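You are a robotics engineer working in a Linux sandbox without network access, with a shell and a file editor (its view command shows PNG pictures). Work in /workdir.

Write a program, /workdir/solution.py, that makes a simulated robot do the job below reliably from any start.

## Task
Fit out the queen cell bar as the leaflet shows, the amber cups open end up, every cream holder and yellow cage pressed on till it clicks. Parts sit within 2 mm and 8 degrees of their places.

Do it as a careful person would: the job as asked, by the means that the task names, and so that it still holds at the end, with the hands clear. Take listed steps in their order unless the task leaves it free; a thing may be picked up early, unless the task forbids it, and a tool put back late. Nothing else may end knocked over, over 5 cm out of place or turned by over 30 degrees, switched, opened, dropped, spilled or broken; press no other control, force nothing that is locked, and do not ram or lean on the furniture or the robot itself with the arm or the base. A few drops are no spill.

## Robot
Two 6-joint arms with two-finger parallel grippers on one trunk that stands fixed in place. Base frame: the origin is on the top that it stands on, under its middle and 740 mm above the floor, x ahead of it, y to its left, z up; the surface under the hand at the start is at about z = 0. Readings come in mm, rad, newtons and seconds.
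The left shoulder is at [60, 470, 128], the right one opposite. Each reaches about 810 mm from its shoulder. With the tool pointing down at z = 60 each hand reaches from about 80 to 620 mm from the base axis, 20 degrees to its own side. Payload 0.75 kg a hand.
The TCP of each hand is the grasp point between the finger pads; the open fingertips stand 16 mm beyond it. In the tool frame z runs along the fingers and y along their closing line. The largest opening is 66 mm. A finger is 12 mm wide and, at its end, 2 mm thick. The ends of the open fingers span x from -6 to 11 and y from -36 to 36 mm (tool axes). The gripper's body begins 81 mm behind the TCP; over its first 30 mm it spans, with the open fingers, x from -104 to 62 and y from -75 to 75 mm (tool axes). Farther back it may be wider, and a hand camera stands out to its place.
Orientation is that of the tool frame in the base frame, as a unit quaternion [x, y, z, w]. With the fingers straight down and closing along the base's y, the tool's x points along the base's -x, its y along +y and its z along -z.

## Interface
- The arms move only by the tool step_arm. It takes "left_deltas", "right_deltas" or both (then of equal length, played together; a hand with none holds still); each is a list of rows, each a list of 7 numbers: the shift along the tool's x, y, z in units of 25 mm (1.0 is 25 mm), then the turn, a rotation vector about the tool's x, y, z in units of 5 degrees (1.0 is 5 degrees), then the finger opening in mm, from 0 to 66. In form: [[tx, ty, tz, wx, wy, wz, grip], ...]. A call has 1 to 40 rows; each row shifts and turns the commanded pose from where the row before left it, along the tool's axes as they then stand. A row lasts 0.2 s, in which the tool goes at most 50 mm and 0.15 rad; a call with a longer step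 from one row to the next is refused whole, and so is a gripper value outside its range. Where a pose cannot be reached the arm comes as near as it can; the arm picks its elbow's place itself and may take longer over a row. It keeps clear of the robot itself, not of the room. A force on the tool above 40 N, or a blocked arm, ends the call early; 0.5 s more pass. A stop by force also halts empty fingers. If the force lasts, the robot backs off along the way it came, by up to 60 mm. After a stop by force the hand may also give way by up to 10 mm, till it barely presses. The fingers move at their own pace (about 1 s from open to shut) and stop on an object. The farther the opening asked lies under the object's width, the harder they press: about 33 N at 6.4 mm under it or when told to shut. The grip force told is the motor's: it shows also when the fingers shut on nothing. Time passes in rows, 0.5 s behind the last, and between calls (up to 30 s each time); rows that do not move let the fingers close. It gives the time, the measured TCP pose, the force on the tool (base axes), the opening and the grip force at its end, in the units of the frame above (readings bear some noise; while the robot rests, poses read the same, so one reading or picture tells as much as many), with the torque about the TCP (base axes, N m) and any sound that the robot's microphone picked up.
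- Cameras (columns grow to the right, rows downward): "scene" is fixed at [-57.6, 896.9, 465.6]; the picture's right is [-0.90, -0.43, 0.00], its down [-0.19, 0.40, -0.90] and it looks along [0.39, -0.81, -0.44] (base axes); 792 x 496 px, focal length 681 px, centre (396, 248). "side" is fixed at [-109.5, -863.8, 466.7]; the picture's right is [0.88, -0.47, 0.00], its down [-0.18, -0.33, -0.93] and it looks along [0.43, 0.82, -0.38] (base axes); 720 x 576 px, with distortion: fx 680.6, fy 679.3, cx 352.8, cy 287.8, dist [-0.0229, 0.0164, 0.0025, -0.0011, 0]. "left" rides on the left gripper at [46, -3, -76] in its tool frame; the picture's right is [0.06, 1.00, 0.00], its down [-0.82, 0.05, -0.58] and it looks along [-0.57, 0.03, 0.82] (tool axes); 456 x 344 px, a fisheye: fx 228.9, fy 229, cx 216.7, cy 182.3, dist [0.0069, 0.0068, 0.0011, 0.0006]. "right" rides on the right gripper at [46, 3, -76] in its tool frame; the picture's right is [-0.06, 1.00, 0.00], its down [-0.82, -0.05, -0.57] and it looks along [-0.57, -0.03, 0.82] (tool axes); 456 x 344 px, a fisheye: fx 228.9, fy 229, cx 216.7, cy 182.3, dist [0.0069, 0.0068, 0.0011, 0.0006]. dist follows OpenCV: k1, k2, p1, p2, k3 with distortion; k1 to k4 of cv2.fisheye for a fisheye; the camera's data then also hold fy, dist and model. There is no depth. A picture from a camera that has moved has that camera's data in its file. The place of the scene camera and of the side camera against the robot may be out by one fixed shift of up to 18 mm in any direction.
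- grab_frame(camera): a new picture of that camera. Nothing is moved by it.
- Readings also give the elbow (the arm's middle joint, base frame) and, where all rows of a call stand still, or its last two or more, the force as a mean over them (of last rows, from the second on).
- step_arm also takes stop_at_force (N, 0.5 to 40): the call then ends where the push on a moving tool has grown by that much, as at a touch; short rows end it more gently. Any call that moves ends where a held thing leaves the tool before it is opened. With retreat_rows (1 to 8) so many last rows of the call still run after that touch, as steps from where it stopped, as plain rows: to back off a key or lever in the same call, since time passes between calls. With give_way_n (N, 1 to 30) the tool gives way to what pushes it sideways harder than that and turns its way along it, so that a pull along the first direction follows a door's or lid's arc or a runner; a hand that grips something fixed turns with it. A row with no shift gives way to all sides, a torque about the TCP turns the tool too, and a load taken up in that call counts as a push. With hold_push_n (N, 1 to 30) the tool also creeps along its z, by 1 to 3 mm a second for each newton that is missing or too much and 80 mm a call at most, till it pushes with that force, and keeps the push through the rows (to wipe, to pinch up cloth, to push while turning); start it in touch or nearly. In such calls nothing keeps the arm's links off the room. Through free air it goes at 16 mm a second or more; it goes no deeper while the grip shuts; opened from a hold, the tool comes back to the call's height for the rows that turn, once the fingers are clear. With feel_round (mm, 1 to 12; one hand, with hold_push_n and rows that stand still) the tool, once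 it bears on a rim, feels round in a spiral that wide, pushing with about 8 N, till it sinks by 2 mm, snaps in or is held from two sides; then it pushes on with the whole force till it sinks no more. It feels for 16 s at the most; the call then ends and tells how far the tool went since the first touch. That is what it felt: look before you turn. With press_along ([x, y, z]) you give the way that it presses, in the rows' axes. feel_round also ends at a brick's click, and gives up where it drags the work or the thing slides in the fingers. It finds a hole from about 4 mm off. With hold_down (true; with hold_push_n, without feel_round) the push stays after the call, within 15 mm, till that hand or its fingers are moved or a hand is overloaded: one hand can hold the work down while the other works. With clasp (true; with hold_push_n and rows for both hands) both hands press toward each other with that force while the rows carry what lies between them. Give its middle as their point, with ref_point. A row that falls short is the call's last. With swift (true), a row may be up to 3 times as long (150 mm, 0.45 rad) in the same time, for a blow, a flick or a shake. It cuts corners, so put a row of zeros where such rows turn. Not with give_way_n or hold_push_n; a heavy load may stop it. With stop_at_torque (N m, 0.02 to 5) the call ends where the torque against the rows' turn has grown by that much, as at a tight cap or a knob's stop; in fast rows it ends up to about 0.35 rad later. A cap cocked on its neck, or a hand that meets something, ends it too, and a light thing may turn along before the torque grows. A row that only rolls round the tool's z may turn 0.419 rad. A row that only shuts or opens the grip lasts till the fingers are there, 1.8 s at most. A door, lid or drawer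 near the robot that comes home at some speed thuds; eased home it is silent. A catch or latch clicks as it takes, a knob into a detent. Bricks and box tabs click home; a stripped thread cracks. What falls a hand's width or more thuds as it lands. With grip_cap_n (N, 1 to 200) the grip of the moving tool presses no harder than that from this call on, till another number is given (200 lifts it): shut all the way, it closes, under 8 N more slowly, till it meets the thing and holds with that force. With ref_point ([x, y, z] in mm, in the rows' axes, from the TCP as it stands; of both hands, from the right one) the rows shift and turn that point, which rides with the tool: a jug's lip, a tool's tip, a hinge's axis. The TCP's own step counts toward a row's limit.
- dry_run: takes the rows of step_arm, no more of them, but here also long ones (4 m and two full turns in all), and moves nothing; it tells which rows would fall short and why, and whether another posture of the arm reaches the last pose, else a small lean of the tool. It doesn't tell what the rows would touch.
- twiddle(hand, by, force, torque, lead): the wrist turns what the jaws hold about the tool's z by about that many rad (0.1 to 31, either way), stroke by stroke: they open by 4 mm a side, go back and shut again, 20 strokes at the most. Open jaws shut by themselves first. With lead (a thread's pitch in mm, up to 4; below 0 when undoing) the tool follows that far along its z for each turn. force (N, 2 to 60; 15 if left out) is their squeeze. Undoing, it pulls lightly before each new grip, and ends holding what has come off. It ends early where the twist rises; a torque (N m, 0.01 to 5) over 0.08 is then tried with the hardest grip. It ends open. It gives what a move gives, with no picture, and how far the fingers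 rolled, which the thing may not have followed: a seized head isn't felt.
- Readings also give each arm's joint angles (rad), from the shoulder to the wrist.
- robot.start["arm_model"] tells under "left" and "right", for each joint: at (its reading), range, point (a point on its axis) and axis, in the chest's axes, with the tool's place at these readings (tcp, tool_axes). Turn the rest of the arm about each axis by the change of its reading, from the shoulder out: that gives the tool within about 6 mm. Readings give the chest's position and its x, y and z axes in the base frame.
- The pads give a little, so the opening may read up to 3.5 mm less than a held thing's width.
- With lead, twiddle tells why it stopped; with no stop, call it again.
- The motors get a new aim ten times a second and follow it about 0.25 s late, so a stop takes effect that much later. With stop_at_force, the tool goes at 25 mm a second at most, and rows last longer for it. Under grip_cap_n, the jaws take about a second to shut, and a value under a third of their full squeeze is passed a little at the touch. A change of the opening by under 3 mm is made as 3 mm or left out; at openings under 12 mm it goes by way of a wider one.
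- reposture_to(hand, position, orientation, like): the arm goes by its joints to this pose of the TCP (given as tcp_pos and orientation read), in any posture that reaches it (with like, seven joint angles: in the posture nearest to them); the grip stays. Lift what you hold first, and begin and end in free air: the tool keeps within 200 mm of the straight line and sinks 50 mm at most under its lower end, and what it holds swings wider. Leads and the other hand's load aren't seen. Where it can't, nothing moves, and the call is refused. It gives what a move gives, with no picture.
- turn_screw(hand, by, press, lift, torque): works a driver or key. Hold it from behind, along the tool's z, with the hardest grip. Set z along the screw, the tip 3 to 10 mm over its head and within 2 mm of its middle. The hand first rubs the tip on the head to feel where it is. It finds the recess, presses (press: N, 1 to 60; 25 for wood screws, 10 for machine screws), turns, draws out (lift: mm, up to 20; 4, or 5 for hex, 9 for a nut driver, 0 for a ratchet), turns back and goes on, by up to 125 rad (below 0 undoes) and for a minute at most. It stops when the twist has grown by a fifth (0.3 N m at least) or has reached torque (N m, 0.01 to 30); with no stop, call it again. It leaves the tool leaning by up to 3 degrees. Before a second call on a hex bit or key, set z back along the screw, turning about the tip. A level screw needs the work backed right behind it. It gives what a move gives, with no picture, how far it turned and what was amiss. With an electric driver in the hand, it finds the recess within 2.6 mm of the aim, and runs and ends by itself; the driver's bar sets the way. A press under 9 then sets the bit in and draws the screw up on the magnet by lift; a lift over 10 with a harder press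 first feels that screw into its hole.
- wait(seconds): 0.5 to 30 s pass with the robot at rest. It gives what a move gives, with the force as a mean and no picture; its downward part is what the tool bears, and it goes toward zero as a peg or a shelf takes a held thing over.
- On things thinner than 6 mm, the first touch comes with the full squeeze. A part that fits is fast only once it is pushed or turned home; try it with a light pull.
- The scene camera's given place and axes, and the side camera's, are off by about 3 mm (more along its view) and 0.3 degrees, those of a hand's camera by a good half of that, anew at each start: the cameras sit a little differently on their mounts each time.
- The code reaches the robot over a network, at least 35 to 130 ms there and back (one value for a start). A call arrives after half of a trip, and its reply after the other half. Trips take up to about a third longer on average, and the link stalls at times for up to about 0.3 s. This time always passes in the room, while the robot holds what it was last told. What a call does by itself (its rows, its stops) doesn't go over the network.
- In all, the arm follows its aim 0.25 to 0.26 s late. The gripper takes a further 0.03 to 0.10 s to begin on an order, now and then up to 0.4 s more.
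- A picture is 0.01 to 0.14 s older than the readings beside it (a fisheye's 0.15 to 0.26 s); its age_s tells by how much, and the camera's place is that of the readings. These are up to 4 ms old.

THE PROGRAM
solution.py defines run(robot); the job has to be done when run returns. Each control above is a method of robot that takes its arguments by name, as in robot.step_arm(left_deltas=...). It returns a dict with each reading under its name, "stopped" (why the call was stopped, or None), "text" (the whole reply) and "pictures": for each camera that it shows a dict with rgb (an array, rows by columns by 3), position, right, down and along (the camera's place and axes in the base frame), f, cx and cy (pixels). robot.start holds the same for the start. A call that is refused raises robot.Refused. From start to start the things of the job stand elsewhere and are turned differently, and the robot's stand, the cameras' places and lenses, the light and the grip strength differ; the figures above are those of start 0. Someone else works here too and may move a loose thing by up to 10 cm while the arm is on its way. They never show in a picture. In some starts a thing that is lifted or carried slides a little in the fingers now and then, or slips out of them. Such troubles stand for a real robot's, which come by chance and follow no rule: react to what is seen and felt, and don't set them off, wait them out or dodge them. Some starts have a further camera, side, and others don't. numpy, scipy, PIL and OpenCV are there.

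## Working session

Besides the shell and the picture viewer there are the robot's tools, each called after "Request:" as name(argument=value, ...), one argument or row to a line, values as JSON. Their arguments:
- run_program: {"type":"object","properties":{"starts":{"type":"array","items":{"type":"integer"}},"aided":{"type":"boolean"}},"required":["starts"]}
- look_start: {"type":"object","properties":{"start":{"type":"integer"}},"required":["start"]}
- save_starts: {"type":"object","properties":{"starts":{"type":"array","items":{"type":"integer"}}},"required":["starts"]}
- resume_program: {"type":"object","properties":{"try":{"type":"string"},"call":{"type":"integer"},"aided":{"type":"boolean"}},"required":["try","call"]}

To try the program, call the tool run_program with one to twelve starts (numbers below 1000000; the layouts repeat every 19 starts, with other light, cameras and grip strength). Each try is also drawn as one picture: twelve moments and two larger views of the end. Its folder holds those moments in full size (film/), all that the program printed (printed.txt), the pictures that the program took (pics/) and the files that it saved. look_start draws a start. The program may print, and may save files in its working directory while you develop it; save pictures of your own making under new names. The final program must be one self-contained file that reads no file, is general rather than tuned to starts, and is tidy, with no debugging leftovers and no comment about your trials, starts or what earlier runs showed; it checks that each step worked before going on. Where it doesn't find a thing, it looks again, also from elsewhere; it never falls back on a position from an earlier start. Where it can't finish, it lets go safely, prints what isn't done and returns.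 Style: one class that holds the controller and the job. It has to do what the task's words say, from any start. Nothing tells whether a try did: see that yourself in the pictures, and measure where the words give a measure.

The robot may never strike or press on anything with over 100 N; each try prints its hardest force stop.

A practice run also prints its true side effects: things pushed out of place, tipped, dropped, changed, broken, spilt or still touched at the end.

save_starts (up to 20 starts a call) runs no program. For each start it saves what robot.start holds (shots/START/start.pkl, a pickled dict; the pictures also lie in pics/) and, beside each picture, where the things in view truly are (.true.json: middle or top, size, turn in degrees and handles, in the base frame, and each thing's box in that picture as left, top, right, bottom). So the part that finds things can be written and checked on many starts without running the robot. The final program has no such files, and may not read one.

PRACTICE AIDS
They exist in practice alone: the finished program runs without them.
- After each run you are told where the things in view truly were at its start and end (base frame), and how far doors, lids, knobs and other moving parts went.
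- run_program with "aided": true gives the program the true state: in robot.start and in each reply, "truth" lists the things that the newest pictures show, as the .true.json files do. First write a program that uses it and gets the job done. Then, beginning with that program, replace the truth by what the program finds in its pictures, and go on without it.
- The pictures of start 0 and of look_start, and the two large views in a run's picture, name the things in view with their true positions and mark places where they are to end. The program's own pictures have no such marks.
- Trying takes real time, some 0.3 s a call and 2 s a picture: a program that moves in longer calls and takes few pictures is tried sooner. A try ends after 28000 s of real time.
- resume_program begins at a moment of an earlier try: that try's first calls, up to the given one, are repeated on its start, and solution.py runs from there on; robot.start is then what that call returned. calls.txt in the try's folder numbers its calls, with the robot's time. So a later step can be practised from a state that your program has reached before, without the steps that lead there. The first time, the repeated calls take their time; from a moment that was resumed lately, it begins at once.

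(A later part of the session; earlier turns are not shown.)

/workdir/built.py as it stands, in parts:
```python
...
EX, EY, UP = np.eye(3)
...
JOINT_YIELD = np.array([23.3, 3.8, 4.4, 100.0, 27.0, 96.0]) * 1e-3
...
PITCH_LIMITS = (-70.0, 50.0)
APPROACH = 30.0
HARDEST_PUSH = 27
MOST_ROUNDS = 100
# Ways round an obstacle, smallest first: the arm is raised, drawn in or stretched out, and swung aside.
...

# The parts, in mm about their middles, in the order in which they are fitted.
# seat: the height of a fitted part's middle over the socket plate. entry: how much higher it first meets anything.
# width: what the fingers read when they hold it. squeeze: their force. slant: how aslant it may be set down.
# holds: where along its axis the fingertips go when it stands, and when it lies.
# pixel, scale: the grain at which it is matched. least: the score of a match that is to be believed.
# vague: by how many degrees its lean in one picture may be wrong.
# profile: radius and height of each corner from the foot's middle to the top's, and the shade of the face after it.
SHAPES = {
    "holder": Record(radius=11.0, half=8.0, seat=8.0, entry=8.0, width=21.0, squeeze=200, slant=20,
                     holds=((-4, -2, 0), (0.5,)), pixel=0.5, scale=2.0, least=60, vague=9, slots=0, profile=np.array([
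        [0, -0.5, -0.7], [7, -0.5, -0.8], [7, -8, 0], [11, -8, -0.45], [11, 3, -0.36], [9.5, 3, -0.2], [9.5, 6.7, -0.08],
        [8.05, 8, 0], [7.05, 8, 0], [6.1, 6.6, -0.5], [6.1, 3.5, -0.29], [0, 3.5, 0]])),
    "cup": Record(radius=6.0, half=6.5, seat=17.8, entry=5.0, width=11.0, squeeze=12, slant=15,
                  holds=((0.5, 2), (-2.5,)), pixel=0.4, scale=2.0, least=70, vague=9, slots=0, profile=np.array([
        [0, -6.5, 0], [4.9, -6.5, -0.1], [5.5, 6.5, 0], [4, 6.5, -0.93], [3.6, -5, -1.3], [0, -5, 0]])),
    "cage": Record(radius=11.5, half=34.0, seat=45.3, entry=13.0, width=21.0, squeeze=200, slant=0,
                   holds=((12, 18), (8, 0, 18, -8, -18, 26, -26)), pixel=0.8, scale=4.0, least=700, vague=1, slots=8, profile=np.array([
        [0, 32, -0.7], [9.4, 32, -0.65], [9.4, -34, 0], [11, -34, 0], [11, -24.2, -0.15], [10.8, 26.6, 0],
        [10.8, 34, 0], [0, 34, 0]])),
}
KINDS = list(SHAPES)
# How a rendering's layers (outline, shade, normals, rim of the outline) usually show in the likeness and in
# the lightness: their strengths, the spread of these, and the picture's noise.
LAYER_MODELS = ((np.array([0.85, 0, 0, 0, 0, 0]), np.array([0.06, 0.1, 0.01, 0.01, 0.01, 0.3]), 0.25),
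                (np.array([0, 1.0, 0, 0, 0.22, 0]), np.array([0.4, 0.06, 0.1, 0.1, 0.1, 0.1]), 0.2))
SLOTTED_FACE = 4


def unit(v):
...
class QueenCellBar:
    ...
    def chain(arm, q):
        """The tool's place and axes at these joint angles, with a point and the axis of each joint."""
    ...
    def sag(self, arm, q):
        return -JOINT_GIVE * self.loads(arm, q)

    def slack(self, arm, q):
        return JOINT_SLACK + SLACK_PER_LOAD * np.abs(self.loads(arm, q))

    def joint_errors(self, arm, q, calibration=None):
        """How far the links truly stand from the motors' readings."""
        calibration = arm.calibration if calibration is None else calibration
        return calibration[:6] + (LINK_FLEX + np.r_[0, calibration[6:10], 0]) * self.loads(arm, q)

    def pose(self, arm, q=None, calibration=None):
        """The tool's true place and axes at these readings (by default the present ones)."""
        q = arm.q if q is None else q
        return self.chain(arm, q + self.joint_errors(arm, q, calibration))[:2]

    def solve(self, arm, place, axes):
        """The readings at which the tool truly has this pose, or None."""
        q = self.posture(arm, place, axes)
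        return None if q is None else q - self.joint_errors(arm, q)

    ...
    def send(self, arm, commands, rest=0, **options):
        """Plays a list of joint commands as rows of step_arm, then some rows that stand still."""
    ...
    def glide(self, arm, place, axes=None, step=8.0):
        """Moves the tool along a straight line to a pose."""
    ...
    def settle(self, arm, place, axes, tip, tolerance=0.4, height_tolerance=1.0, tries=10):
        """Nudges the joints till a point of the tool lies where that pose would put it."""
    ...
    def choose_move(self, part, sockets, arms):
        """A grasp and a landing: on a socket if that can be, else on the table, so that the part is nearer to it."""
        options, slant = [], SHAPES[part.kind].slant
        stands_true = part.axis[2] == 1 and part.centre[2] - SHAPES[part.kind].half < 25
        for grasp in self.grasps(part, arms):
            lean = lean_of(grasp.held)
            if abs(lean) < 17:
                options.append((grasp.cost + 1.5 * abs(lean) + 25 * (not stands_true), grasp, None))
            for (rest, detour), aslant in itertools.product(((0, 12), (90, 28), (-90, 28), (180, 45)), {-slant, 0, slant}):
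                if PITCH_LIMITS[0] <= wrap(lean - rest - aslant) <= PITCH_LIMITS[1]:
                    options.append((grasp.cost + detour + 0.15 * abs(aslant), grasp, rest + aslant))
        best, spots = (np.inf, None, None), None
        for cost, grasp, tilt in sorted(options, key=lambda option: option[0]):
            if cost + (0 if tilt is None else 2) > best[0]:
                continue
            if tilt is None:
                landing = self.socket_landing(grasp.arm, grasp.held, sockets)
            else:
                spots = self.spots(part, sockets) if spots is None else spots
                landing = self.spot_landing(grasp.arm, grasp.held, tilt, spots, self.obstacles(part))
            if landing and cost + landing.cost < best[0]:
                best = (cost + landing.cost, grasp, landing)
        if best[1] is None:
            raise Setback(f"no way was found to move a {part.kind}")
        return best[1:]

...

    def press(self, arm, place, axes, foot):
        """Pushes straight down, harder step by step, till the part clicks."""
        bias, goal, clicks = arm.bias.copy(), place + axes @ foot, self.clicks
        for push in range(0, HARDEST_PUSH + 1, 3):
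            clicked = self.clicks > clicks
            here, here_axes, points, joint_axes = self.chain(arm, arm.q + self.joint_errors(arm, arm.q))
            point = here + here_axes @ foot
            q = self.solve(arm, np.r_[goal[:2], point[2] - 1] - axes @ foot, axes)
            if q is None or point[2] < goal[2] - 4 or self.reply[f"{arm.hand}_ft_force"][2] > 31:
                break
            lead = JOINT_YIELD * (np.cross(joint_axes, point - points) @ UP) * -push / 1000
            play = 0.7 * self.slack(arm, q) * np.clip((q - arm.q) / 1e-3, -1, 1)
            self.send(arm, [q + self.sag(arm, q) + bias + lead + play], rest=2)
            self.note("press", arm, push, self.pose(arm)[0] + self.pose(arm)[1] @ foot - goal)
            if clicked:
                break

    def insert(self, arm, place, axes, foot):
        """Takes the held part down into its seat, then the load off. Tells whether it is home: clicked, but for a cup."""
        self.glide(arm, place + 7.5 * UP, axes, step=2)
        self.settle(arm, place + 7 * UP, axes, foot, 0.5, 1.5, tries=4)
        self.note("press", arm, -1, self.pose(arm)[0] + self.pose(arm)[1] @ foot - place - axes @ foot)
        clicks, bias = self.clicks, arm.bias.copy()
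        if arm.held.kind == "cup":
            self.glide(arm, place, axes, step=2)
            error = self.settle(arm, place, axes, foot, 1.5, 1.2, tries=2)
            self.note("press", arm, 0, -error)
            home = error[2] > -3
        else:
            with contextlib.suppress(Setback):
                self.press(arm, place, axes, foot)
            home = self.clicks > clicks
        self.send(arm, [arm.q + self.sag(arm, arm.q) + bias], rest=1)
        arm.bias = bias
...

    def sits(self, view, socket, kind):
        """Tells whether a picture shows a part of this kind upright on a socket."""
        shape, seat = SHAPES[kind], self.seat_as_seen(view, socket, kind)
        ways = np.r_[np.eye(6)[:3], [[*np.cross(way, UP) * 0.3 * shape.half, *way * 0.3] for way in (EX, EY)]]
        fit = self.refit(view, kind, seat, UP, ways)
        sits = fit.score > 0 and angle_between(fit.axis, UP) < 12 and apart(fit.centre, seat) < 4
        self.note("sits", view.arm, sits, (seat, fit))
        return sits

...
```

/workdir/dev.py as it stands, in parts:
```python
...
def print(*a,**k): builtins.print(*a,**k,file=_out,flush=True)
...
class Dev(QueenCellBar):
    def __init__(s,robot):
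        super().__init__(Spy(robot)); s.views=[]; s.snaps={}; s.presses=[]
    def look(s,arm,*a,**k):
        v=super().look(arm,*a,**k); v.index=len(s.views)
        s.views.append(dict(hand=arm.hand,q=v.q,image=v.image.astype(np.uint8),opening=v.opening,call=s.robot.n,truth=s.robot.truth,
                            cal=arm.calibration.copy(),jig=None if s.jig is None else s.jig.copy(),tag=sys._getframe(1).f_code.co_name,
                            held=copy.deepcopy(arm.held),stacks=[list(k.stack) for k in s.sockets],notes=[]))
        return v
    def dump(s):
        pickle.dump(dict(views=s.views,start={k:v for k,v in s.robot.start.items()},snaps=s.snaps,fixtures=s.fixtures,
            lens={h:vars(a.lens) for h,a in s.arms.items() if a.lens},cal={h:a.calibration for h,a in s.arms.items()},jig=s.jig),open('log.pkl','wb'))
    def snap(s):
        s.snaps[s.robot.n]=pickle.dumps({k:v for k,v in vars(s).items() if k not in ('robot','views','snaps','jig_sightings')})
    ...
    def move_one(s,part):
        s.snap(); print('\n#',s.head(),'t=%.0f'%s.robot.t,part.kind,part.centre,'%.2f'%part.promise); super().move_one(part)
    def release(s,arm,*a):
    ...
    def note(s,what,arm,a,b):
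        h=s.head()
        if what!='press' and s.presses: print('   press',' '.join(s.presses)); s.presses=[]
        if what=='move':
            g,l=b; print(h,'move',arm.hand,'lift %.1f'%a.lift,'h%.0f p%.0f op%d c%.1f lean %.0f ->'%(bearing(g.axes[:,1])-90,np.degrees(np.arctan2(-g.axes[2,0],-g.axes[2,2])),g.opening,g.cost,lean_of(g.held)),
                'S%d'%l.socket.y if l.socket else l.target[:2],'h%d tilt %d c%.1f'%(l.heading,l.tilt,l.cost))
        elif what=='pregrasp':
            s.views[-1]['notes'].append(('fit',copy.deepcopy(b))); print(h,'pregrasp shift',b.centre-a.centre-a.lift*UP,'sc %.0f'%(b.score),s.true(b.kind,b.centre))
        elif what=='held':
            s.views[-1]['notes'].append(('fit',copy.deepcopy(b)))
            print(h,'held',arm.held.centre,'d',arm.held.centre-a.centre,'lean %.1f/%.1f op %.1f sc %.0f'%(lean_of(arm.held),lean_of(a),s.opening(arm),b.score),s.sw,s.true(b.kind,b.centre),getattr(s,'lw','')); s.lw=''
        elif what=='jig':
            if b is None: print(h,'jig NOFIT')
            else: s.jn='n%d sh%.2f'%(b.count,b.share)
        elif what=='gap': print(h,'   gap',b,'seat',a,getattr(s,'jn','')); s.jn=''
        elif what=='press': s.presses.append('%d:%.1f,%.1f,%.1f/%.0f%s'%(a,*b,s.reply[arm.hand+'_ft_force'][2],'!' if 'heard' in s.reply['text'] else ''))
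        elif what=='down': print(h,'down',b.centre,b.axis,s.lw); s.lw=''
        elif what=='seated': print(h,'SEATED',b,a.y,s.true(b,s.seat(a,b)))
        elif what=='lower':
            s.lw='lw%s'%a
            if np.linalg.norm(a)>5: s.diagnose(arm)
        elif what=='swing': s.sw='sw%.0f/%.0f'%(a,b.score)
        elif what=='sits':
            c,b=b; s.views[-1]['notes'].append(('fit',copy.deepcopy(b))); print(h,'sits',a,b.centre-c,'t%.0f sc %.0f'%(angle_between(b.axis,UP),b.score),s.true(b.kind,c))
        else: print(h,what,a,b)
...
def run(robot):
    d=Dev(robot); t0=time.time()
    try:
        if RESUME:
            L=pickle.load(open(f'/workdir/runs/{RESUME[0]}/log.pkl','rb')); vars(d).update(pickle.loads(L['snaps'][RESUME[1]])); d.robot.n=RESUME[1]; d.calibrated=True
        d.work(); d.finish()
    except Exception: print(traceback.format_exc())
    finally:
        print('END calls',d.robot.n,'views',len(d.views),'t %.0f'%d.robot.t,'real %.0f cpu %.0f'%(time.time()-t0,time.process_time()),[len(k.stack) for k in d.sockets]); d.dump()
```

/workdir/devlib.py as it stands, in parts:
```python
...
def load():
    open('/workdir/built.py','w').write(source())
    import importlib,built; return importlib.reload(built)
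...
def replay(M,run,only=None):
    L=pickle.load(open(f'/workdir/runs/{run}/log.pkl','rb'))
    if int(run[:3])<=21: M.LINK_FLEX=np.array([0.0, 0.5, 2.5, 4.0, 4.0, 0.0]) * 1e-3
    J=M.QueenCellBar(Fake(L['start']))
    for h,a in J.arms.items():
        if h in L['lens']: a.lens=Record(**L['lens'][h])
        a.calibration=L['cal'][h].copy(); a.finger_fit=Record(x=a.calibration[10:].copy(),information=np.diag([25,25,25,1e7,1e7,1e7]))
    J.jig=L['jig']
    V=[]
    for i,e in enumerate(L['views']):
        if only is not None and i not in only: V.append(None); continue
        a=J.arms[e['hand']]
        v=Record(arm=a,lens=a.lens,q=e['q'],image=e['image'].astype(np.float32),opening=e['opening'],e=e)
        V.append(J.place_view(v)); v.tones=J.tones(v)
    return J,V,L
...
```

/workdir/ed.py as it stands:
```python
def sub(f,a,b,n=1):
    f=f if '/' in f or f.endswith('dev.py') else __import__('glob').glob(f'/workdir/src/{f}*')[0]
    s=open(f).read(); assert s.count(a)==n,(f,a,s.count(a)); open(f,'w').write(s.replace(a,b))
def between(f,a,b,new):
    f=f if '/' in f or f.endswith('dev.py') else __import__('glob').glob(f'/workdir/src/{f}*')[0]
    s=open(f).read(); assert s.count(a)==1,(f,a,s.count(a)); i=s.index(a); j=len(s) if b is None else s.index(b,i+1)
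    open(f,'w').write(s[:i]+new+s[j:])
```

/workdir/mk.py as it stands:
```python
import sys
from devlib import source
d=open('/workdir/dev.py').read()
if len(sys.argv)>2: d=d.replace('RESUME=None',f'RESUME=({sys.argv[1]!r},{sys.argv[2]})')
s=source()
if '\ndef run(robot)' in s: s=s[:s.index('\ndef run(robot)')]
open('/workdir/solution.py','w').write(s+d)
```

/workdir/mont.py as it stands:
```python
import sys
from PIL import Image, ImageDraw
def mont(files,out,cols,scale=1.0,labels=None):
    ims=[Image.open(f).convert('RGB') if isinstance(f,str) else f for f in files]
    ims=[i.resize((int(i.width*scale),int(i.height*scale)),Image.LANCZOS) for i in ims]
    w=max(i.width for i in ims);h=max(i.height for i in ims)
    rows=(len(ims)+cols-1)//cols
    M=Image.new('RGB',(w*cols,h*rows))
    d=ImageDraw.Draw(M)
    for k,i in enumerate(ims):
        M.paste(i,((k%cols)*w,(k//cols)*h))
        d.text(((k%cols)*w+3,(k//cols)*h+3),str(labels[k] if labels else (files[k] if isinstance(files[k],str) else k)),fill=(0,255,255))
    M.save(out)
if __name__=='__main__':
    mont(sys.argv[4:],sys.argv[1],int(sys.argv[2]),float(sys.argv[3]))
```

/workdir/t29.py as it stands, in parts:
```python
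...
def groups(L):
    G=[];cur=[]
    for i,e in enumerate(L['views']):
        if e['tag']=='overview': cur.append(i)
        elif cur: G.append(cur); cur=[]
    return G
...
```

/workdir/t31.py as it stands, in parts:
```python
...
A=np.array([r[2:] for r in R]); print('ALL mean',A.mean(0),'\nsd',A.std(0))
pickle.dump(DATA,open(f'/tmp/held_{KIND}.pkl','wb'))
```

```bash
cd /workdir && cat > t32.py <<'E'
from devlib import *
import re
M=load(); KIND=sys.argv[1]
D=pickle.load(open(f'/tmp/held_{KIND}.pkl','rb')); R=[]
vec=lambda s:np.array([float(x) for x in s.split()])
for run in sorted({d[0] for d in D}):
    J,V,L=replay(M,run,[]); G={}; cur=None
    for l in open(f'runs/{run}/out.txt'):
        m=re.match(r'\[\d+ v(\d+)\] move \w+ lift (\S+) h(\S+) p(\S+)',l)
        if m: cur=None; mv=[float(x) for x in m.groups()[1:]]
        m=re.match(r'\[\d+ v(\d+)\] held \[(.*?)\] d \[(.*?)\].* sc (\d+)',l)
        if m:
            if cur is None: cur=dict(pred=vec(m[2])-vec(m[3]),first=vec(m[2]),true=[],est=[],mv=mv,v=int(m[1]))
            G[int(m[1])]=cur; cur.setdefault('all',{})[int(m[1])]=vec(m[2])
    for r,i,tc,f in D:
        if r==run and i in G:
            e=L['views'][i]; place,axes=J.pose(J.arms[e['hand']],e['q']); G[i]['true'].append((tc-place)@axes); G[i]['est'].append(G[i]['all'][i])
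    for g in {id(g):g for g in G.values() if g['true']}.values():
        t=np.mean(g['true'],0); print(run,g['v'],len(g['true']),'true',t.round(1),'sd',np.std(g['true'],0).round(1),'pred-true',(g['pred']-t).round(1),'first',(g['first']-t).round(1),'last',(g['est'][-1]-t).round(1),g['mv'])
        R.append(np.r_[g['pred']-t,g['first']-t,g['est'][-1]-t,np.mean(g['est'],0)-t,g['mv'][0]])
R=np.array(R); print(R.mean(0).round(2),'\n',R.std(0).round(2)); print(np.corrcoef(R[:,[0,2,12]].T))
E
python3 t32.py cup | cut -c1-200
```

```text
024_start1 95 2 true [ 3.   0.3 17.1] sd [0.4 0.2 0. ] pred-true [-0.3 -0.3 -0.9] first [-0.  -0.1 -0.6] last [-0.5 -0.1 -0.7] [0.1, 80.0, -0.0]
024_start1 102 5 true [ 2.1  0.6 17.2] sd [0.4 0.2 0.3] pred-true [-0.4 -0.6 -0.8] first [ 0.1 -0.4 -1.1] last [ 0.1 -0.5 -1.3] [0.3, -60.0, -0.0]
024_start1 112 5 true [ 0.8  0.  17.2] sd [0.6 0.3 0.4] pred-true [ 2.  -0.  -0.4] first [ 0.6  0.3 -1.1] last [ 0.7  0.1 -2.1] [-0.1, -140.0, -0.0]
024_start1 122 7 true [ 0.5 -0.5 18.1] sd [1.3 0.4 0.8] pred-true [-0.1  0.5 -0.6] first [ 0.2  0.9 -0.4] last [ 1.1  0.4 -0.3] [-0.1, -20.0, -15.0]
025_start12 98 1 true [ 5.4 -0.1 17.3] sd [0. 0. 0.] pred-true [-2.8  0.1  0.4] first [-1.9  0.1  1. ] last [-1.4  0.2  0.3] [2.3, -120.0, -0.0]
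025_start12 106 3 true [ 4. -0. 18.] sd [0.3 0.2 0.2] pred-true [-0.8  0.  -0.1] first [-0.9 -0.1  0.4] last [-1.1  0.   0.5] [1.9, -120.0, -0.0]
025_start12 138 5 true [ 5.2  0.1 15.8] sd [0.3 0.4 0.4] pred-true [ 0.2 -0.1  1. ] first [ 0.  -0.2  0.2] last [ 0.2  0.  -0.7] [1.0, 60.0, 15.0]
025_start12 148 2 true [ 4.4  0.1 19. ] sd [0.1 0.1 0.2] pred-true [ 1.  -0.1 -1.2] first [ 1.3 -0.  -1.1] last [ 1.  -0.2 -0.5] [4.1, -180.0, 15.0]
025_start13 92 2 true [ 4.6 -0.1 18.1] sd [0.  0.1 0.3] pred-true [-2.4  0.1 -0.6] first [-1.1 -0.3  0.3] last [-1.  0. -0.] [1.3, -120.0, -0.0]
025_start13 99 3 true [ 6.6 -0.2 19.1] sd [0.1 0.2 0.5] pred-true [-0.3  0.2  0.3] first [ 0.1 -0.   0.1] last [ 0.6  0.1 -1.7] [-0.1, -80.0, 15.0]
025_start13 110 3 true [ 4.1 -0.  14.2] sd [0.3 0.3 0.1] pred-true [-0.1  0.   3.5] first [-2.9 -0.1  3.6] last [-3.2 -0.4  4.9] [-4.5, -31.0, 15.0]
025_start13 118 2 true [-1.6 -0.2 17.3] sd [0.  0.  0.5] pred-true [ 1.1  0.2 -0.3] first [ 0.4  0.2 -0.9] last [ 0.5  0.1 -1.1] [-5.6, -19.0, -25.0]
025_start13 133 2 true [ 3.   0.2 17.2] sd [0.1 0.  0.1] pred-true [-0.9 -0.2  0.7] first [-1.2 -0.2  1.2] last [-1.5 -0.3  1.7] [1.7, -240.0, -0.0]
025_start13 147 2 true [ 6.8  0.3 20.3] sd [0.2 0.1 0.1] pred-true [-3.8 -0.3 -1.5] first [-0.1 -0.2 -0.9] last [ 0.1 -0.3 -2.5] [2.2, 80.0, -0.0]
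025_start4 94 2 true [ 3.1 -0.3 17.3] sd [0.2 0.1 0. ] pred-true [-0.5  0.3  0.6] first [ 0.1  0.3 -0.5] last [-0.1  0.2 -0.6] [0.4, 60.0, -0.0]
025_start4 101 2 true [ 2.9  0.1 18.6] sd [0.3 0.3 0.3] pred-true [-0.2 -0.1 -1.2] first [-0.2 -0.1 -1.4] last [-0.3 -0.4 -1.8] [0.6, -80.0, -0.0]
025_start4 108 2 true [ 3.  -0.4 18.6] sd [0.6 0.2 0.1] pred-true [-0.6  0.4 -1.3] first [-0.   0.3 -1.4] last [-0.6  0.2 -0.4] [0.9, -100.0, -0.0]
025_start4 115 3 true [ 3.8  0.  18.1] sd [0.3 0.2 0.1] pred-true [ 1.1 -0.  -1.3] first [ 0.5 -0.1 -1.3] last [ 0.6 -0.2 -1.7] [1.9, 0.0, 15.0]
025_start5 96 2 true [ 3.6  0.3 20.9] sd [0.7 0.4 0.4] pred-true [ 1.8 -0.3 -2.4] first [ 0.5 -0.5 -2.6] last [ 0.9 -0.4 -3.4] [0.3, 70.0, 15.0]
025_start5 103 5 true [ 5.1  0.  15.7] sd [0.2 0.3 0.2] pred-true [-0.2 -0.   0.2] first [ 0.1 -0.   0.7] last [ 0.3  0.1 -0.5] [0.7, 60.0, 15.0]
025_start5 113 2 true [ 4.6  0.9 16.2] sd [0.  0.2 0.2] pred-true [ 0.5 -0.9  1.7] first [-0.3 -0.7  1.1] last [-0.2 -0.7  1.6] [1.1, -240.0, 15.0]
025_start5 127 5 true [ 0.9 -0.4 19.1] sd [0.5 0.3 0.3] pred-true [ 0.7  0.4 -1.6] first [ 0.8  0.2 -1.5] last [ 0.8  0.4 -2.1] [-0.5, 80.0, -0.0]
025_start6 94 2 true [ 4.1  0.1 20.7] sd [0.6 0.2 0.1] pred-true [-2.1 -0.1 -3.3] first [ 0.6 -0.3 -2.8] last [ 1.   0.1 -3.1] [0.0, -260.0, -0.0]
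025_start6 101 6 true [ 6.   0.2 17.1] sd [0.4 0.2 0.3] pred-true [-1.  -0.2  1.1] first [ 0.4 -0.1  0.6] last [ 0.6 -0.3 -0.6] [0.2, 60.0, 15.0]
025_start6 115 4 true [-0.4 -0.6 19.8] sd [0.5 0.1 0.2] pred-true [ 3.6  0.6 -1.4] first [ 3.   0.4 -1.2] last [ 3.   0.4 -0.8] [-2.5, -60.0, -0.0]
025_start6 126 1 true [-0.3 -0.8 17. ] sd [0. 0. 0.] pred-true [ 0.7  0.8 -1.3] first [-0.1  0.6 -0.4] last [-0.1  0.6 -0.4] [-3.9, 24.0, -25.0]
025_start6 150 4 true [ 5.4  0.1 17.8] sd [0.3 0.2 0.3] pred-true [-0.8 -0.1  0.2] first [ 0.6 -0.2 -0.5] last [ 0.9  0.  -1.3] [-0.1, 60.0, 15.0]
025_start6 161 2 true [ 1.3 -0.6 18.4] sd [0.1 0.  0.3] pred-true [ 1.6  0.6 -3.7] first [ 1.5  0.3 -3.5] last [ 1.2  0.2 -3.6] [0.2, -120.0, -15.0]
025_start6 175 1 true [ 3.1 -0.2 15.6] sd [0. 0. 0.] pred-true [-0.5  0.2  1.6] first [-1.3 -0.1  3. ] last [-1.2 -0.1  3.1] [0.4, -40.0, -0.0]
025_start7 109 2 true [ 3.6  0.1 18.9] sd [0.1 0.  0.3] pred-true [ 0.8 -0.1 -0.7] first [ 0.9 -0.1 -1.3] last [ 1.2 -0.  -1.4] [0.8, -260.0, 15.0]
025_start7 116 2 true [ 4.4  0.4 18.5] sd [0.3 0.1 0. ] pred-true [ 0.3 -0.4 -1.9] first [ 0.7 -0.4 -1.1] last [ 0.2 -0.5 -0.6] [0.1, 80.0, 15.0]
025_start7 130 2 true [ 2.9 -0.2 17.5] sd [0.3 0.4 0.3] pred-true [0.3 0.2 0.4] first [-0.4  0.1 -0.4] last [-0.4  0.1 -0.9] [-0.3, -140.0, -0.0]
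025_start7 137 1 true [ 1.5 -0.1 13. ] sd [0. 0. 0.] pred-true [3.6 0.1 4. ] first [-1.3 -0.2  2.5] last [-1.1 -0.2  3. ] [-0.5, -240.0, 15.0]
025_start7 147 4 true [ 6.5 -0.1 16.8] sd [0.3 0.2 0.2] pred-true [-0.4  0.1  0.6] first [-0.1 -0.1  0.2] last [-0.1  0.2 -1.3] [-5.7, -5.0, 30.0]
025_start8 115 5 true [-0.6  0.3 16.1] sd [0.2 0.3 0.3] pred-true [ 1.8 -0.3  1.1] first [ 0.3 -0.3  0.3] last [-0.2 -0.3  1.1] [-1.5, -160.0, -15.0]
025_start8 128 3 true [ 6.3 -0.2 19.1] sd [0.1 0.4 0.3] pred-true [-0.9  0.2 -1. ] first [ 0.4 -0.  -1.1] last [ 0.2  0.1 -1.1] [0.4, 20.0, 15.0]
025_start8 144 3 true [ 2.6 -0.2 18.6] sd [0.1 0.2 0.1] pred-true [ 0.2  0.2 -2.1] first [ 0.3  0.1 -0.9] last [ 0.6 -0.  -2.2] [0.3, 80.0, -0.0]
026_start0 111 1 true [ 2.9  0.6 16.8] sd [0. 0. 0.] pred-true [-0.2 -0.6  0.4] first [-1.  -0.6  0.1] last [-1.5 -0.5  1.3] [0.9, -140.0, -0.0]
026_start0 120 4 true [ 4.6 -0.2 17.5] sd [0.3 0.3 0.1] pred-true [-1.9  0.2 -0.6] first [-0.7  0.3 -0.2] last [-1.3  0.2  1.2] [0.4, -240.0, -0.0]
026_start0 129 2 true [ 4.1 -0.6 16.7] sd [0.3 0.1 0. ] pred-true [-1.2  0.6  1.3] first [-1.5  0.6  2.1] last [-1.4  0.6  1.3] [0.2, -140.0, -0.0]
026_start0 143 5 true [ 0.9 -0.1 13.4] sd [0.3 0.3 0.2] pred-true [1.4 0.1 3.9] first [-1.9 -0.2  3.6] last [-2.3 -0.2  4.2] [0.3, 80.0, -0.0]
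026_start0 154 1 true [ 2.  -0.5 15.2] sd [0. 0. 0.] pred-true [0.5 0.5 2.3] first [-1.2  0.2  2. ] last [-1.2  0.2  2. ] [-5.3, -19.0, -0.0]
026_start0 159 2 true [ 3.5  0.3 19.8] sd [0.4 0.1 0.1] pred-true [-0.6 -0.3 -1.9] first [ 0.5 -0.5 -1.5] last [ 0.2 -0.5 -1.4] [0.0, 0.0, -0.0]
026_start10 129 5 true [ 1.7 -0.6 19.6] sd [0.4 0.2 0.2] pred-true [-0.3  0.6 -0.4] first [-0.2  0.5 -0.5] last [ 0.2 -0.  -2. ] [-0.3, -260.0, -0.0]
026_start10 139 5 true [ 4.1 -0.2 18.1] sd [0.3 0.3 0.4] pred-true [-1.8  0.2 -1. ] first [ 0.1 -0.1 -0.6] last [-0.1  0.1 -1. ] [0.4, -100.0, -0.0]
026_start10 149 3 true [ 4.5 -0.5 17.3] sd [0.3 0.4 0.4] pred-true [-1.3  0.5  0.6] first [-0.4  0.3  0.7] last [-0.3  0.4 -0.4] [-0.0, -100.0, -0.0]
026_start10 157 4 true [ 1.6 -0.4 18.9] sd [0.4 0.3 0.3] pred-true [ 0.8  0.4 -0.8] first [ 0.1  0.2 -0.3] last [-0.5  0.1 -0.3] [1.0, 80.0, -0.0]
026_start10 195 1 true [ 3.1  0.2 13.2] sd [0. 0. 0.] pred-true [-0.7 -0.2  4.2] first [-2.8 -0.3  3.8] last [-2.8 -0.3  3.8] [-4.5, -181.0, -0.0]
026_start10 200 5 true [ 1.6  0.1 14.6] sd [0.5 0.3 0.2] pred-true [ 0.6 -0.1  2.7] first [-1.7 -0.4  1.6] last [-1.8 -0.5  2.2] [0.3, 60.0, -0.0]
026_start11 101 2 true [ 5.2  0.5 15.9] sd [0.3 0.4 0.2] pred-true [-2.8 -0.5  1.7] first [-1.7 -0.3  1.6] last [-2.3 -0.3  2.5] [1.4, -140.0, -0.0]
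026_start11 108 2 true [ 4.2 -0.1 18.5] sd [0.5 0.2 0.2] pred-true [-2.3  0.1 -1.6] first [-0.1  0.2 -0.5] last [ 0.1  0.3 -0.9] [1.6, -120.0, -0.0]
026_start11 115 3 true [ 3.8 -0.4 17.6] sd [0.5 0.2 0.2] pred-true [-1.5  0.4 -0.2] first [-0.2  0.6 -0.5] last [-0.6  0.4 -0.1] [1.7, -140.0, -0.0]
026_start11 130 4 true [ 2.8 -0.3 19.9] sd [0.4 0.1 0.2] pred-true [-0.2  0.3 -1.6] first [ 0.1  0.3 -1.7] last [ 0.1  0.3 -1.4] [-0.7, -260.0, -0.0]
026_start14 106 3 true [ 2.5 -0.2 17.1] sd [0.4 0.4 0.2] pred-true [0.1 0.2 0.7] first [-0.8  0.1  0.8] last [-0.4 -0.1 -0.1] [-0.9, -160.0, -0.0]
026_start14 122 5 true [ 2.8  0.4 20. ] sd [0.3 0.3 0.2] pred-true [-1.6 -0.4 -2.1] first [ 0.7 -0.2 -2.2] last [ 0.8 -0.3 -3.3] [1.6, 80.0, -0.0]
026_start14 132 2 true [ 1.5  0.1 17.4] sd [0.1 0.  0.4] pred-true [ 0.9 -0.1 -0.7] first [ 0.1  0.1 -0.3] last [ 0.3  0.2 -1.2] [1.0, -260.0, -0.0]
026_start14 144 1 true [ 2.4  0.  13.8] sd [0. 0. 0.] pred-true [ 0.1 -0.   4.1] first [-2.2 -0.3  4.2] last [-2.2 -0.3  3.5] [0.9, -220.0, -0.0]
026_start15 112 5 true [ 6.1 -0.1 15.8] sd [0.3 0.3 0.3] pred-true [-2.3  0.1  0.4] first [-1.5 -0.1  1. ] last [-2.  -0.1  1.7] [0.7, -200.0, -0.0]
026_start15 122 1 true [ 2.1 -0.1 17.3] sd [0. 0. 0.] pred-true [-0.2  0.1 -2.2] first [ 0.8 -0.4 -2.2] last [ 0.2 -0.2 -0.6] [-0.7, -100.0, -0.0]
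026_start15 139 4 true [ 4.4  0.4 18.8] sd [0.2 0.3 0.4] pred-true [-0.8 -0.4 -3.1] first [ 0.7 -0.2 -2.7] last [ 0.1 -0.3 -2.6] [0.6, 80.0, -0.0]
026_start15 158 2 true [ 2.5  0.1 17.8] sd [0.2 0.2 0.4] pred-true [ 0.6 -0.1 -0.7] first [ 0.3  0.  -1.2] last [ 0.3 -0.1 -1.7] [0.3, 80.0, -0.0]
026_start17 105 4 true [ 3.4  0.  17. ] sd [0.3 0.4 0.1] pred-true [-0.2 -0.  -0.2] first [ 0.3  0.2 -1.5] last [-0.1  0.1 -1.5] [1.3, 60.0, -0.0]
026_start17 114 3 true [ 2.9  0.3 18.1] sd [0.2 0.2 0.3] pred-true [ 0.1 -0.3 -1.3] first [-0.4 -0.1 -0.3] last [-0.5  0.  -0.5] [1.5, -180.0, -0.0]
026_start17 129 2 true [ 0.8 -0.5 21.4] sd [0.2 0.1 0. ] pred-true [ 1.7  0.5 -5.7] first [ 2.2  0.3 -5. ] last [ 0.8  0.6 -3.7] [0.8, -220.0, -0.0]
026_start17 173 5 true [ 4.  -0.  19.8] sd [0.3 0.2 0.1] pred-true [-1.2  0.  -0.8] first [ 0.3 -0.1 -1.4] last [ 0.5 -0.2 -1.9] [-1.9, 60.0, -0.0]
026_start18 119 3 true [ 0.3  0.1 16.2] sd [0.3 0.2 0.3] pred-true [ 2.  -0.1  0.6] first [-0.7 -0.2  0.6] last [-1.2 -0.2  1.3] [0.8, 60.0, -0.0]
026_start18 167 2 true [ 1.9 -0.4 17.6] sd [0.5 0.2 0.2] pred-true [ 0.6  0.4 -0.9] first [-0.2  0.4 -0.1] last [-0.3  0.3 -1. ] [0.2, 80.0, -0.0]
026_start18 174 2 true [ 3.2 -0.2 15.9] sd [0.  0.5 0.2] pred-true [-0.9  0.2  0.9] first [-1.1  0.2  0.6] last [-1.  -0.1 -0.1] [0.3, 60.0, -0.0]
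026_start18 186 4 true [ 2.8 -0.5 17.1] sd [0.3 0.2 0.3] pred-true [-0.4  0.5  0.3] first [-0.9  0.5  1.1] last [-1.2  0.4  1.6] [-0.0, -260.0, -0.0]
026_start2 123 4 true [ 4.   0.  15.7] sd [0.2 0.4 0.2] pred-true [-1.5 -0.   1.2] first [-1.2  0.3  1.5] last [-1.   0.1  0.8] [-1.5, 80.0, -0.0]
026_start2 134 5 true [ 4.  -0.2 16.3] sd [0.3 0.4 0.2] pred-true [-0.   0.2 -0.6] first [-0.3 -0.  -0.3] last [-0.6 -0.1  0.2] [0.7, -80.0, -0.0]
026_start2 151 2 true [ 2.6  0.2 17.4] sd [0.2 0.1 0. ] pred-true [ 0.2 -0.2 -0.3] first [-0.8 -0.2  0.3] last [-0.9 -0.2  0.6] [-0.1, -240.0, -0.0]
026_start2 193 4 true [ 2.7 -0.2 17.9] sd [0.2 0.4 0.3] pred-true [ 0.5  0.2 -0.1] first [-0.9  0.1  0.8] last [-1.  -0.2  0.3] [0.1, 80.0, -0.0]
026_start3 111 5 true [ 1.6 -0.  16.7] sd [0.2 0.3 0.3] pred-true [-0.5  0.  -0.3] first [-0.2 -0.2  0.3] last [-0.1 -0.1 -0.2] [0.0, -240.0, -0.0]
026_start3 121 2 true [ 4.7  0.6 16.6] sd [0.1 0.3 0.2] pred-true [-2.3 -0.6  0.6] first [-1.8 -0.3  1.1] last [-1.7 -0.5  0.7] [0.7, -160.0, -0.0]
026_start3 128 3 true [ 1.3 -0.3 17.8] sd [0.5 0.3 0.3] pred-true [ 0.8  0.3 -0.4] first [ 0.3  0.5 -0.7] last [ 0.3  0.4 -0.7] [1.5, -120.0, -0.0]
026_start3 143 2 true [ 1.7 -0.1 19.7] sd [0.  0.2 0.1] pred-true [ 0.3  0.1 -1. ] first [ 0.  -0.  -0.5] last [ 0.4 -0.  -1.6] [-0.3, -220.0, -0.0]
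026_start9 102 2 true [ 2.2 -0.1 17.5] sd [0.2 0.1 0.3] pred-true [-0.2  0.1 -0.3] first [0.1 0.2 0.1] last [-0.2  0.1  0.3] [0.4, 20.0, -0.0]
026_start9 109 1 true [ 1.6 -0.3 16.3] sd [0. 0. 0.] pred-true [1.1 0.3 0.4] first [0.1 0.5 0.1] last [ 0.4  0.2 -0.6] [-0.8, -40.0, -0.0]
026_start9 116 5 true [-1.4  0.1 16.2] sd [0.7 0.1 0.1] pred-true [ 4.1 -0.1  0.3] first [ 1.3  0.1 -0.3] last [0.7 0.  0.6] [-2.3, -140.0, -0.0]
026_start9 148 2 true [ 2.6 -0.1 18.9] sd [0.1 0.5 0.2] pred-true [-0.3  0.1 -2. ] first [ 1.2  0.1 -2.4] last [ 1.2 -0.  -2.9] [1.3, -40.0, -0.0]
[-0.11  0.05 -0.2  -0.19  0.01 -0.14 -0.26 -0.03 -0.3  -0.25 -0.03 -0.2   0.02] 
 [1.39 0.32 1.7  1.02 0.3  1.59 1.04 0.28 1.78 1.   0.28 1.61 1.72]
[[ 1.    0.02 -0.27]
 [ 0.02  1.   -0.27]
 [-0.27 -0.27  1.  ]]
```

```bash
cd /workdir && grep -B9 "SEATED cup 25" runs/026_start10/out.txt | head -12 | cut -c1-200; echo; grep -h "sits" runs/02[456]_start*/out.txt | grep -E "T\[ *[0-9]+ +-?[0-9]+ +5[0-9]\]" | sed -E 's/.*sits (\w+) .* t([0-9]+) sc (-?[0-9]+) T.* t([0-9]+) d.*/\1 \2 \4/' | sort -k3,3n -k2,2n | awk '{a[$3]=a[$3]" "$2}END{for(k in a)print k":"a[k]}' | sort -n
```

```text
[666 v141]    gap [-2.9  0.9  8.2] seat [200.4  24.1  51.3] n195 sh0.88
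[671 v142] held [ 4.3 -0.3 16.3] d [ 0.1 -0.1 -1.2] lean 0.2/0.2 op 11.2 sc 171 sw3/172 T[199  24  58] t0 d[ 0.5 -0.7  1.9] 
[671 v142]    gap [0.3 0.7 8.6] seat [200.3  24.   51.1] n173 sh0.81
[679 v143] held [ 4.6 -0.2 16. ] d [ 0.5  0.  -1.5] lean 0.2/0.2 op 11.2 sc 178 sw5/187 T[198  23  59] t0 d[ 1.3 -1.1  1.4] 
[679 v143]    gap [ 0.3 -0.7  9. ] seat [200.2  24.   51.1] n175 sh0.82
[692 v144] held [ 4.  -0.1 17.1] d [-0.2  0.2 -0.4] lean 0.2/0.2 op 11.2 sc 179 sw4/181 T[198  23  58] t0 d[ 0.2 -0.9  0.9] 
[692 v144]    gap [-0.3 -0.5  7.4] seat [200.1  24.   51.2] n178 sh0.82
   press -1:0.1,0.2,6.5/-2 0:3.7,1.3,-0.0/5
[705 v145] sits True [1.9 0.2 0.7] t11 sc 379 T[201  25  53] t21 d[-0.9 -0.9 -1.7]
[705 v145] SEATED cup 25.0 T[201  25  53] t21 d[-0.3 -0.4 -1.5]
--
[972 v202]    gap [ 0.2 -0.6  7.4] seat [200.9  24.4  51.7] n93 sh0.64

0: 1 1 1 1 1 1 1 1 1 2 2 2 2 2 2 2 3 3 3 3 3 3 3 3 3 3 3 3 3 3 3 3 4 4 4 4 4 4 4 4 4 4 4 4 4 4 4 4 4 4 4 4 4 4 4 4 4 4 4 4 4 4 4 5 5 5 5 5 5 5 5 5 5 6 6 6 6 6 6 6 6 6 7 7 7 7 7 7 8 8 8 9 9 9 9 9 9 9 9 10 10 11 11 13 23 25
1: 2 2 3 3 3 3 3 4 5 7
3: 1 2 2 2 3 3 4 8
4: 2 4
21: 11 20 21 21 21
```

```bash
cd /workdir && grep -h -E "press -1:[^ ]+ 0:[^ ]+$" runs/02[456]_start*/out.txt | awk '{print $2,$3}' | sed 's/-1://; s/ 0:/ -> /' | paste - - - | column -t
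```

```text
bash: column: command not found
```

```bash
cd /workdir && grep -h -E "press -1:[^ ]+ 0:[^ ]+$" runs/02[456]_start*/out.txt | awk '{print $2,$3}' | sed 's/-1://; s/ 0:/ > /' | paste - - -
```

```text
0.6,0.1,7.1/1 > -0.6,-0.0,-0.5/6	-0.7,-0.7,6.7/-2 > -0.1,-0.0,1.5/5	-0.2,-1.0,8.2/0 > 0.4,-0.5,-1.5/4
-0.0,0.1,6.8/-1 > 0.3,0.3,-0.2/4	-0.2,0.3,7.6/0 > -0.8,-0.4,1.1/2	0.1,0.4,8.0/1 > 0.0,-0.2,1.4/8
0.1,0.2,6.5/-2 > 3.7,1.3,-0.0/5	0.9,-0.2,7.5/-2 > 0.7,-0.3,-1.0/5	0.2,-1.0,9.6/-2 > 0.5,0.3,0.5/3
0.3,-0.3,6.4/-0 > 1.3,-0.3,-1.7/-2	-0.4,1.2,5.5/-1 > -0.0,-1.1,0.1/4	0.2,-0.3,7.5/-2 > 3.5,-0.3,1.3/6
-0.4,0.3,6.2/1 > 1.4,-0.5,-0.2/4	0.1,0.5,6.7/-0 > -0.7,-0.4,0.6/6	-0.5,-0.1,6.1/-2 > 0.2,0.3,2.9/2
-0.3,0.2,7.0/-1 > -0.3,0.3,0.2/8	0.4,0.0,8.0/3 > 0.8,-0.4,1.0/8	0.4,0.3,6.6/0 > -0.1,-0.5,0.1/2
0.0,-0.1,7.9/-1 > -0.1,1.2,-0.7/2	0.1,1.3,6.8/-2 > 0.8,0.2,3.0/5	0.0,-0.3,8.1/2 > 0.2,0.6,-0.9/9
-1.9,-0.9,5.8/-2 > 0.0,0.1,0.7/10	-0.3,-0.4,7.3/-1 > -0.1,0.5,2.0/10	-0.4,-0.0,7.3/1 > -0.6,-1.3,0.8/9
0.7,-0.9,6.5/2 > -0.5,-0.9,3.5/5	0.8,-1.7,5.2/2 > -1.1,-0.5,-0.5/0	-0.9,0.7,6.3/1 > 0.4,0.4,1.0/8
-0.2,-0.4,7.3/-0 > 0.7,0.8,0.1/11	1.0,-1.5,7.7/2 > 0.2,-0.6,1.3/5	0.4,-1.3,7.9/-1 > -0.3,-1.1,0.3/2
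-0.1,0.0,6.7/-2 > -0.0,0.0,0.0/10	1.8,0.5,6.6/-0 > 0.3,-0.1,-0.6/9	-0.1,0.2,7.2/-1 > 1.5,2.7,2.0/9
-0.2,0.7,5.6/1 > -0.0,-0.5,-0.0/10	-0.5,0.1,6.7/-2 > 0.4,0.5,-0.3/0	0.7,-0.1,8.8/0 > 0.3,-0.6,2.0/5
-0.3,0.3,7.2/1 > 0.4,0.2,0.6/1	-0.3,-0.2,6.0/-1 > 0.9,-0.4,-1.8/8	-0.3,0.2,6.9/0 > -0.7,0.1,0.1/6
1.7,0.5,8.3/1 > 0.4,-0.2,-0.8/7	0.4,-0.4,7.2/-1 > 0.2,0.1,-0.4/9	0.1,-0.2,6.6/0 > -0.5,-0.5,0.3/3
-0.8,1.3,9.4/-2 > 0.5,-1.2,1.3/-1	0.1,-0.1,7.3/3 > -0.2,0.2,0.3/11	1.3,-0.5,6.4/-1 > 0.6,-0.1,0.3/5
-0.2,-0.1,7.7/-2 > 0.1,-0.5,0.4/7	0.4,-0.2,7.4/-0 > -0.2,-0.2,0.4/0	-0.2,0.4,8.2/2 > -0.5,0.2,0.7/10
```

```bash
cd /workdir && cat > p2.py <<'E'
from ed import *
between('10','# The parts, in mm about','KINDS = ','''# The parts, in mm about their middles, in the order in which they are fitted.
# seat: the height of a fitted part's middle over the socket plate. entry: how much higher it first meets anything.
# width: what the fingers read when they hold it. squeeze: their force. push: the hardest push (N) to bring it home.
# pitch: the best pitch of the tool to fit it, and the cost of each degree off. slant: how aslant it may be set down.
# holds: where along its axis the fingertips go when it stands, and when it lies.
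# pixel, scale: the grain at which it is matched. least: the score of a match that is to be believed.
# vague: by how many degrees its lean in one picture may be wrong. slots: how many ring its side.
# profile: radius and height of each corner from the foot's middle to the top's, and the shade of the face after it.
SHAPES = {
    "holder": Record(
        radius=11.0, half=8.0, seat=8.0, entry=8.0, width=21.0, squeeze=200, push=27, clicks=True,
        pitch=(0, 1.5), slant=20, holds=((-4, -2, 0), (0.5,)), pixel=0.5, scale=2.0, least=60, vague=9, slots=0,
        profile=np.array([[0, -0.5, -0.7], [7, -0.5, -0.8], [7, -8, 0], [11, -8, -0.45], [11, 3, -0.36],
                          [9.5, 3, -0.2], [9.5, 6.7, -0.08], [8.05, 8, 0], [7.05, 8, 0], [6.1, 6.6, -0.5],
                          [6.1, 3.5, -0.29], [0, 3.5, 0]])),
    "cup": Record(
        radius=6.0, half=6.5, seat=17.8, entry=5.0, width=11.0, squeeze=12, push=15, clicks=False,
        pitch=(15, 0.4), slant=15, holds=((0.5, 2), (-2.5,)), pixel=0.4, scale=2.0, least=70, vague=9, slots=0,
        profile=np.array([[0, -6.5, 0], [4.9, -6.5, -0.1], [5.5, 6.5, 0], [4, 6.5, -0.93], [3.6, -5, -1.3],
                          [0, -5, 0]])),
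    "cage": Record(
        radius=11.5, half=34.0, seat=45.3, entry=13.0, width=21.0, squeeze=200, push=27, clicks=True,
        pitch=(0, 1.5), slant=0, holds=((12, 18), (8, 0, 18, -8, -18, 26, -26)), pixel=0.8, scale=4.0, least=700,
        vague=1, slots=8,
        profile=np.array([[0, 32, -0.7], [9.4, 32, -0.65], [9.4, -34, 0], [11, -34, 0], [11, -24.2, -0.15],
                          [10.8, 26.6, 0], [10.8, 34, 0], [0, 34, 0]])),
}
''')
sub('10','HARDEST_PUSH = 27\n','')
sub('70','''        options, slant = [], SHAPES[part.kind].slant
        stands_true = part.axis[2] == 1 and part.centre[2] - SHAPES[part.kind].half < 25
''','''        options, shape = [], SHAPES[part.kind]
        stands_true = part.axis[2] == 1 and part.centre[2] - shape.half < 25
''')
sub('70','''            if abs(lean) < 17:
                options.append((grasp.cost + 1.5 * abs(lean) + 25 * (not stands_true), grasp, None))
            for (rest, detour), aslant in itertools.product(((0, 12), (90, 28), (-90, 28), (180, 45)), {-slant, 0, slant}):
''','''            off = abs(lean - shape.pitch[0])
            if off < 17:
                options.append((grasp.cost + shape.pitch[1] * off + 25 * (not stands_true), grasp, None))
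            for (rest, detour), aslant in itertools.product(RESTS, {-shape.slant, 0, shape.slant}):
''')
sub('10','APPROACH = 30.0\n','''# The tilts at which a part can be set down on the table, and the cost of the moves that are then still to come.
RESTS = ((0, 12), (90, 28), (-90, 28), (180, 45))
APPROACH = 30.0
''')
between('80','    def press(self','    def sits(self','''    def press(self, arm, place, axes, foot):
        """Pushes straight down, harder step by step, till the part clicks or, if it is a loose fit, is down."""
        shape, bias, goal, clicks = SHAPES[arm.held.kind], arm.bias.copy(), place + axes @ foot, self.clicks
        lowest = goal[2] + (-4 if shape.clicks else 1)
        for push in range(0, shape.push + 1, 3):
            clicked = self.clicks > clicks
            here, here_axes, points, joint_axes = self.chain(arm, arm.q + self.joint_errors(arm, arm.q))
            point = here + here_axes @ foot
            q = self.solve(arm, np.r_[goal[:2], point[2] - 1] - axes @ foot, axes)
            if q is None or point[2] < lowest or self.reply[f"{arm.hand}_ft_force"][2] > 31:
                break
            lead = JOINT_YIELD * (np.cross(joint_axes, point - points) @ UP) * -push / 1000
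            play = 0.7 * self.slack(arm, q) * np.clip((q - arm.q) / 1e-3, -1, 1)
            self.send(arm, [q + self.sag(arm, q) + bias + lead + play], rest=2)
            self.note("press", arm, push, self.pose(arm)[0] + self.pose(arm)[1] @ foot - goal)
            if clicked:
                break

    def insert(self, arm, place, axes, foot):
        """Takes the held part down into its seat, then the load off. Tells whether it went home."""
        self.glide(arm, place + 7.5 * UP, axes, step=2)
        self.settle(arm, place + 7 * UP, axes, foot, 0.5, 1.5, tries=4)
        self.note("press", arm, -1, self.pose(arm)[0] + self.pose(arm)[1] @ foot - place - axes @ foot)
        clicks, bias = self.clicks, arm.bias.copy()
        with contextlib.suppress(Setback):
            self.press(arm, place, axes, foot)
        home = self.clicks > clicks if SHAPES[arm.held.kind].clicks else self.pose(arm)[0][2] < place[2] + 3.5
        self.send(arm, [arm.q + self.sag(arm, arm.q) + bias], rest=1)
        self.note("press", arm, 99, self.pose(arm)[0] + self.pose(arm)[1] @ foot - place - axes @ foot)
        arm.bias = bias
        return home

''')
# dev: less memory
s=open('dev.py').read()
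s=s.replace("image=v.image.astype(np.uint8),","image=cv2.imencode('.png',v.image.astype(np.uint8))[1],")
s=s.replace("        s.snap(); print(","        print(")
s=s.replace("        elif what=='swing':","        elif what=='bias':\n            s.biases.append(np.abs(a))\n            if np.abs(a).max()>0.022 or b>12: print(h,'BIAS',(a*1e3).round(),'off %.0f'%b)\n        elif what=='swing':")
s=s.replace("s.presses=[]\n    def look","s.presses=[]; s.biases=[np.zeros(6)]\n    def look")
s=s.replace("[len(k.stack) for k in d.sockets]); d.dump()","[len(k.stack) for k in d.sockets],'maxbias',(np.max(d.biases,0)*1e3).round(),'rss',__import__('resource').getrusage(0).ru_maxrss//1024); d.dump()")
s=s.replace("        if what!='press' and s.presses","        if what not in ('press','bias') and s.presses")
open('dev.py','w').write(s)
s=open('devlib.py').read()
s=s.replace("image=e['image'].astype(np.float32)","image=(e['image'] if e['image'].ndim==3 else M.cv2.imdecode(e['image'],1)).astype(np.float32)")
open('devlib.py','w').write(s)
E
python3 p2.py && python3 mk.py && python3 -c "import solution" && cat sv.py | head -30; cp -r src src_bak4
```

```text
from devlib import *
run=sys.argv[1]; L=pickle.load(open(glob.glob(f'runs/{run}*/log.pkl')[0],'rb'))
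idx=eval(sys.argv[2]) if len(sys.argv)>2 else range(len(L['views']))
idx=[i for i in idx if i<len(L['views'])]
cols=int(sys.argv[3]) if len(sys.argv)>3 else 4; sc=float(sys.argv[4]) if len(sys.argv)>4 else .8
box=eval(sys.argv[5]) if len(sys.argv)>5 else None
ims=[Image.fromarray(L['views'][i]['image']) for i in idx]
if box: ims=[i.crop(box) for i in ims]
print(len(L['views']))
mont(ims,'v/a.png',cols,sc,[f"{i} c{L['views'][i]['call']} {L['views'][i]['tag']}" for i in idx])
```

```bash
cd /workdir && sed -i "s/ims=\[Image.fromarray(L\['views'\]\[i\]\['image'\]) for i in idx\]/import cv2\ndec=lambda a:a if a.ndim==3 else cv2.imdecode(a,1)\nims=[Image.fromarray(dec(L['views'][i]['image'])) for i in idx]/" sv.py && rm -rf runs/00* runs/01* && du -sh runs
```

```text
5.2G	runs
```

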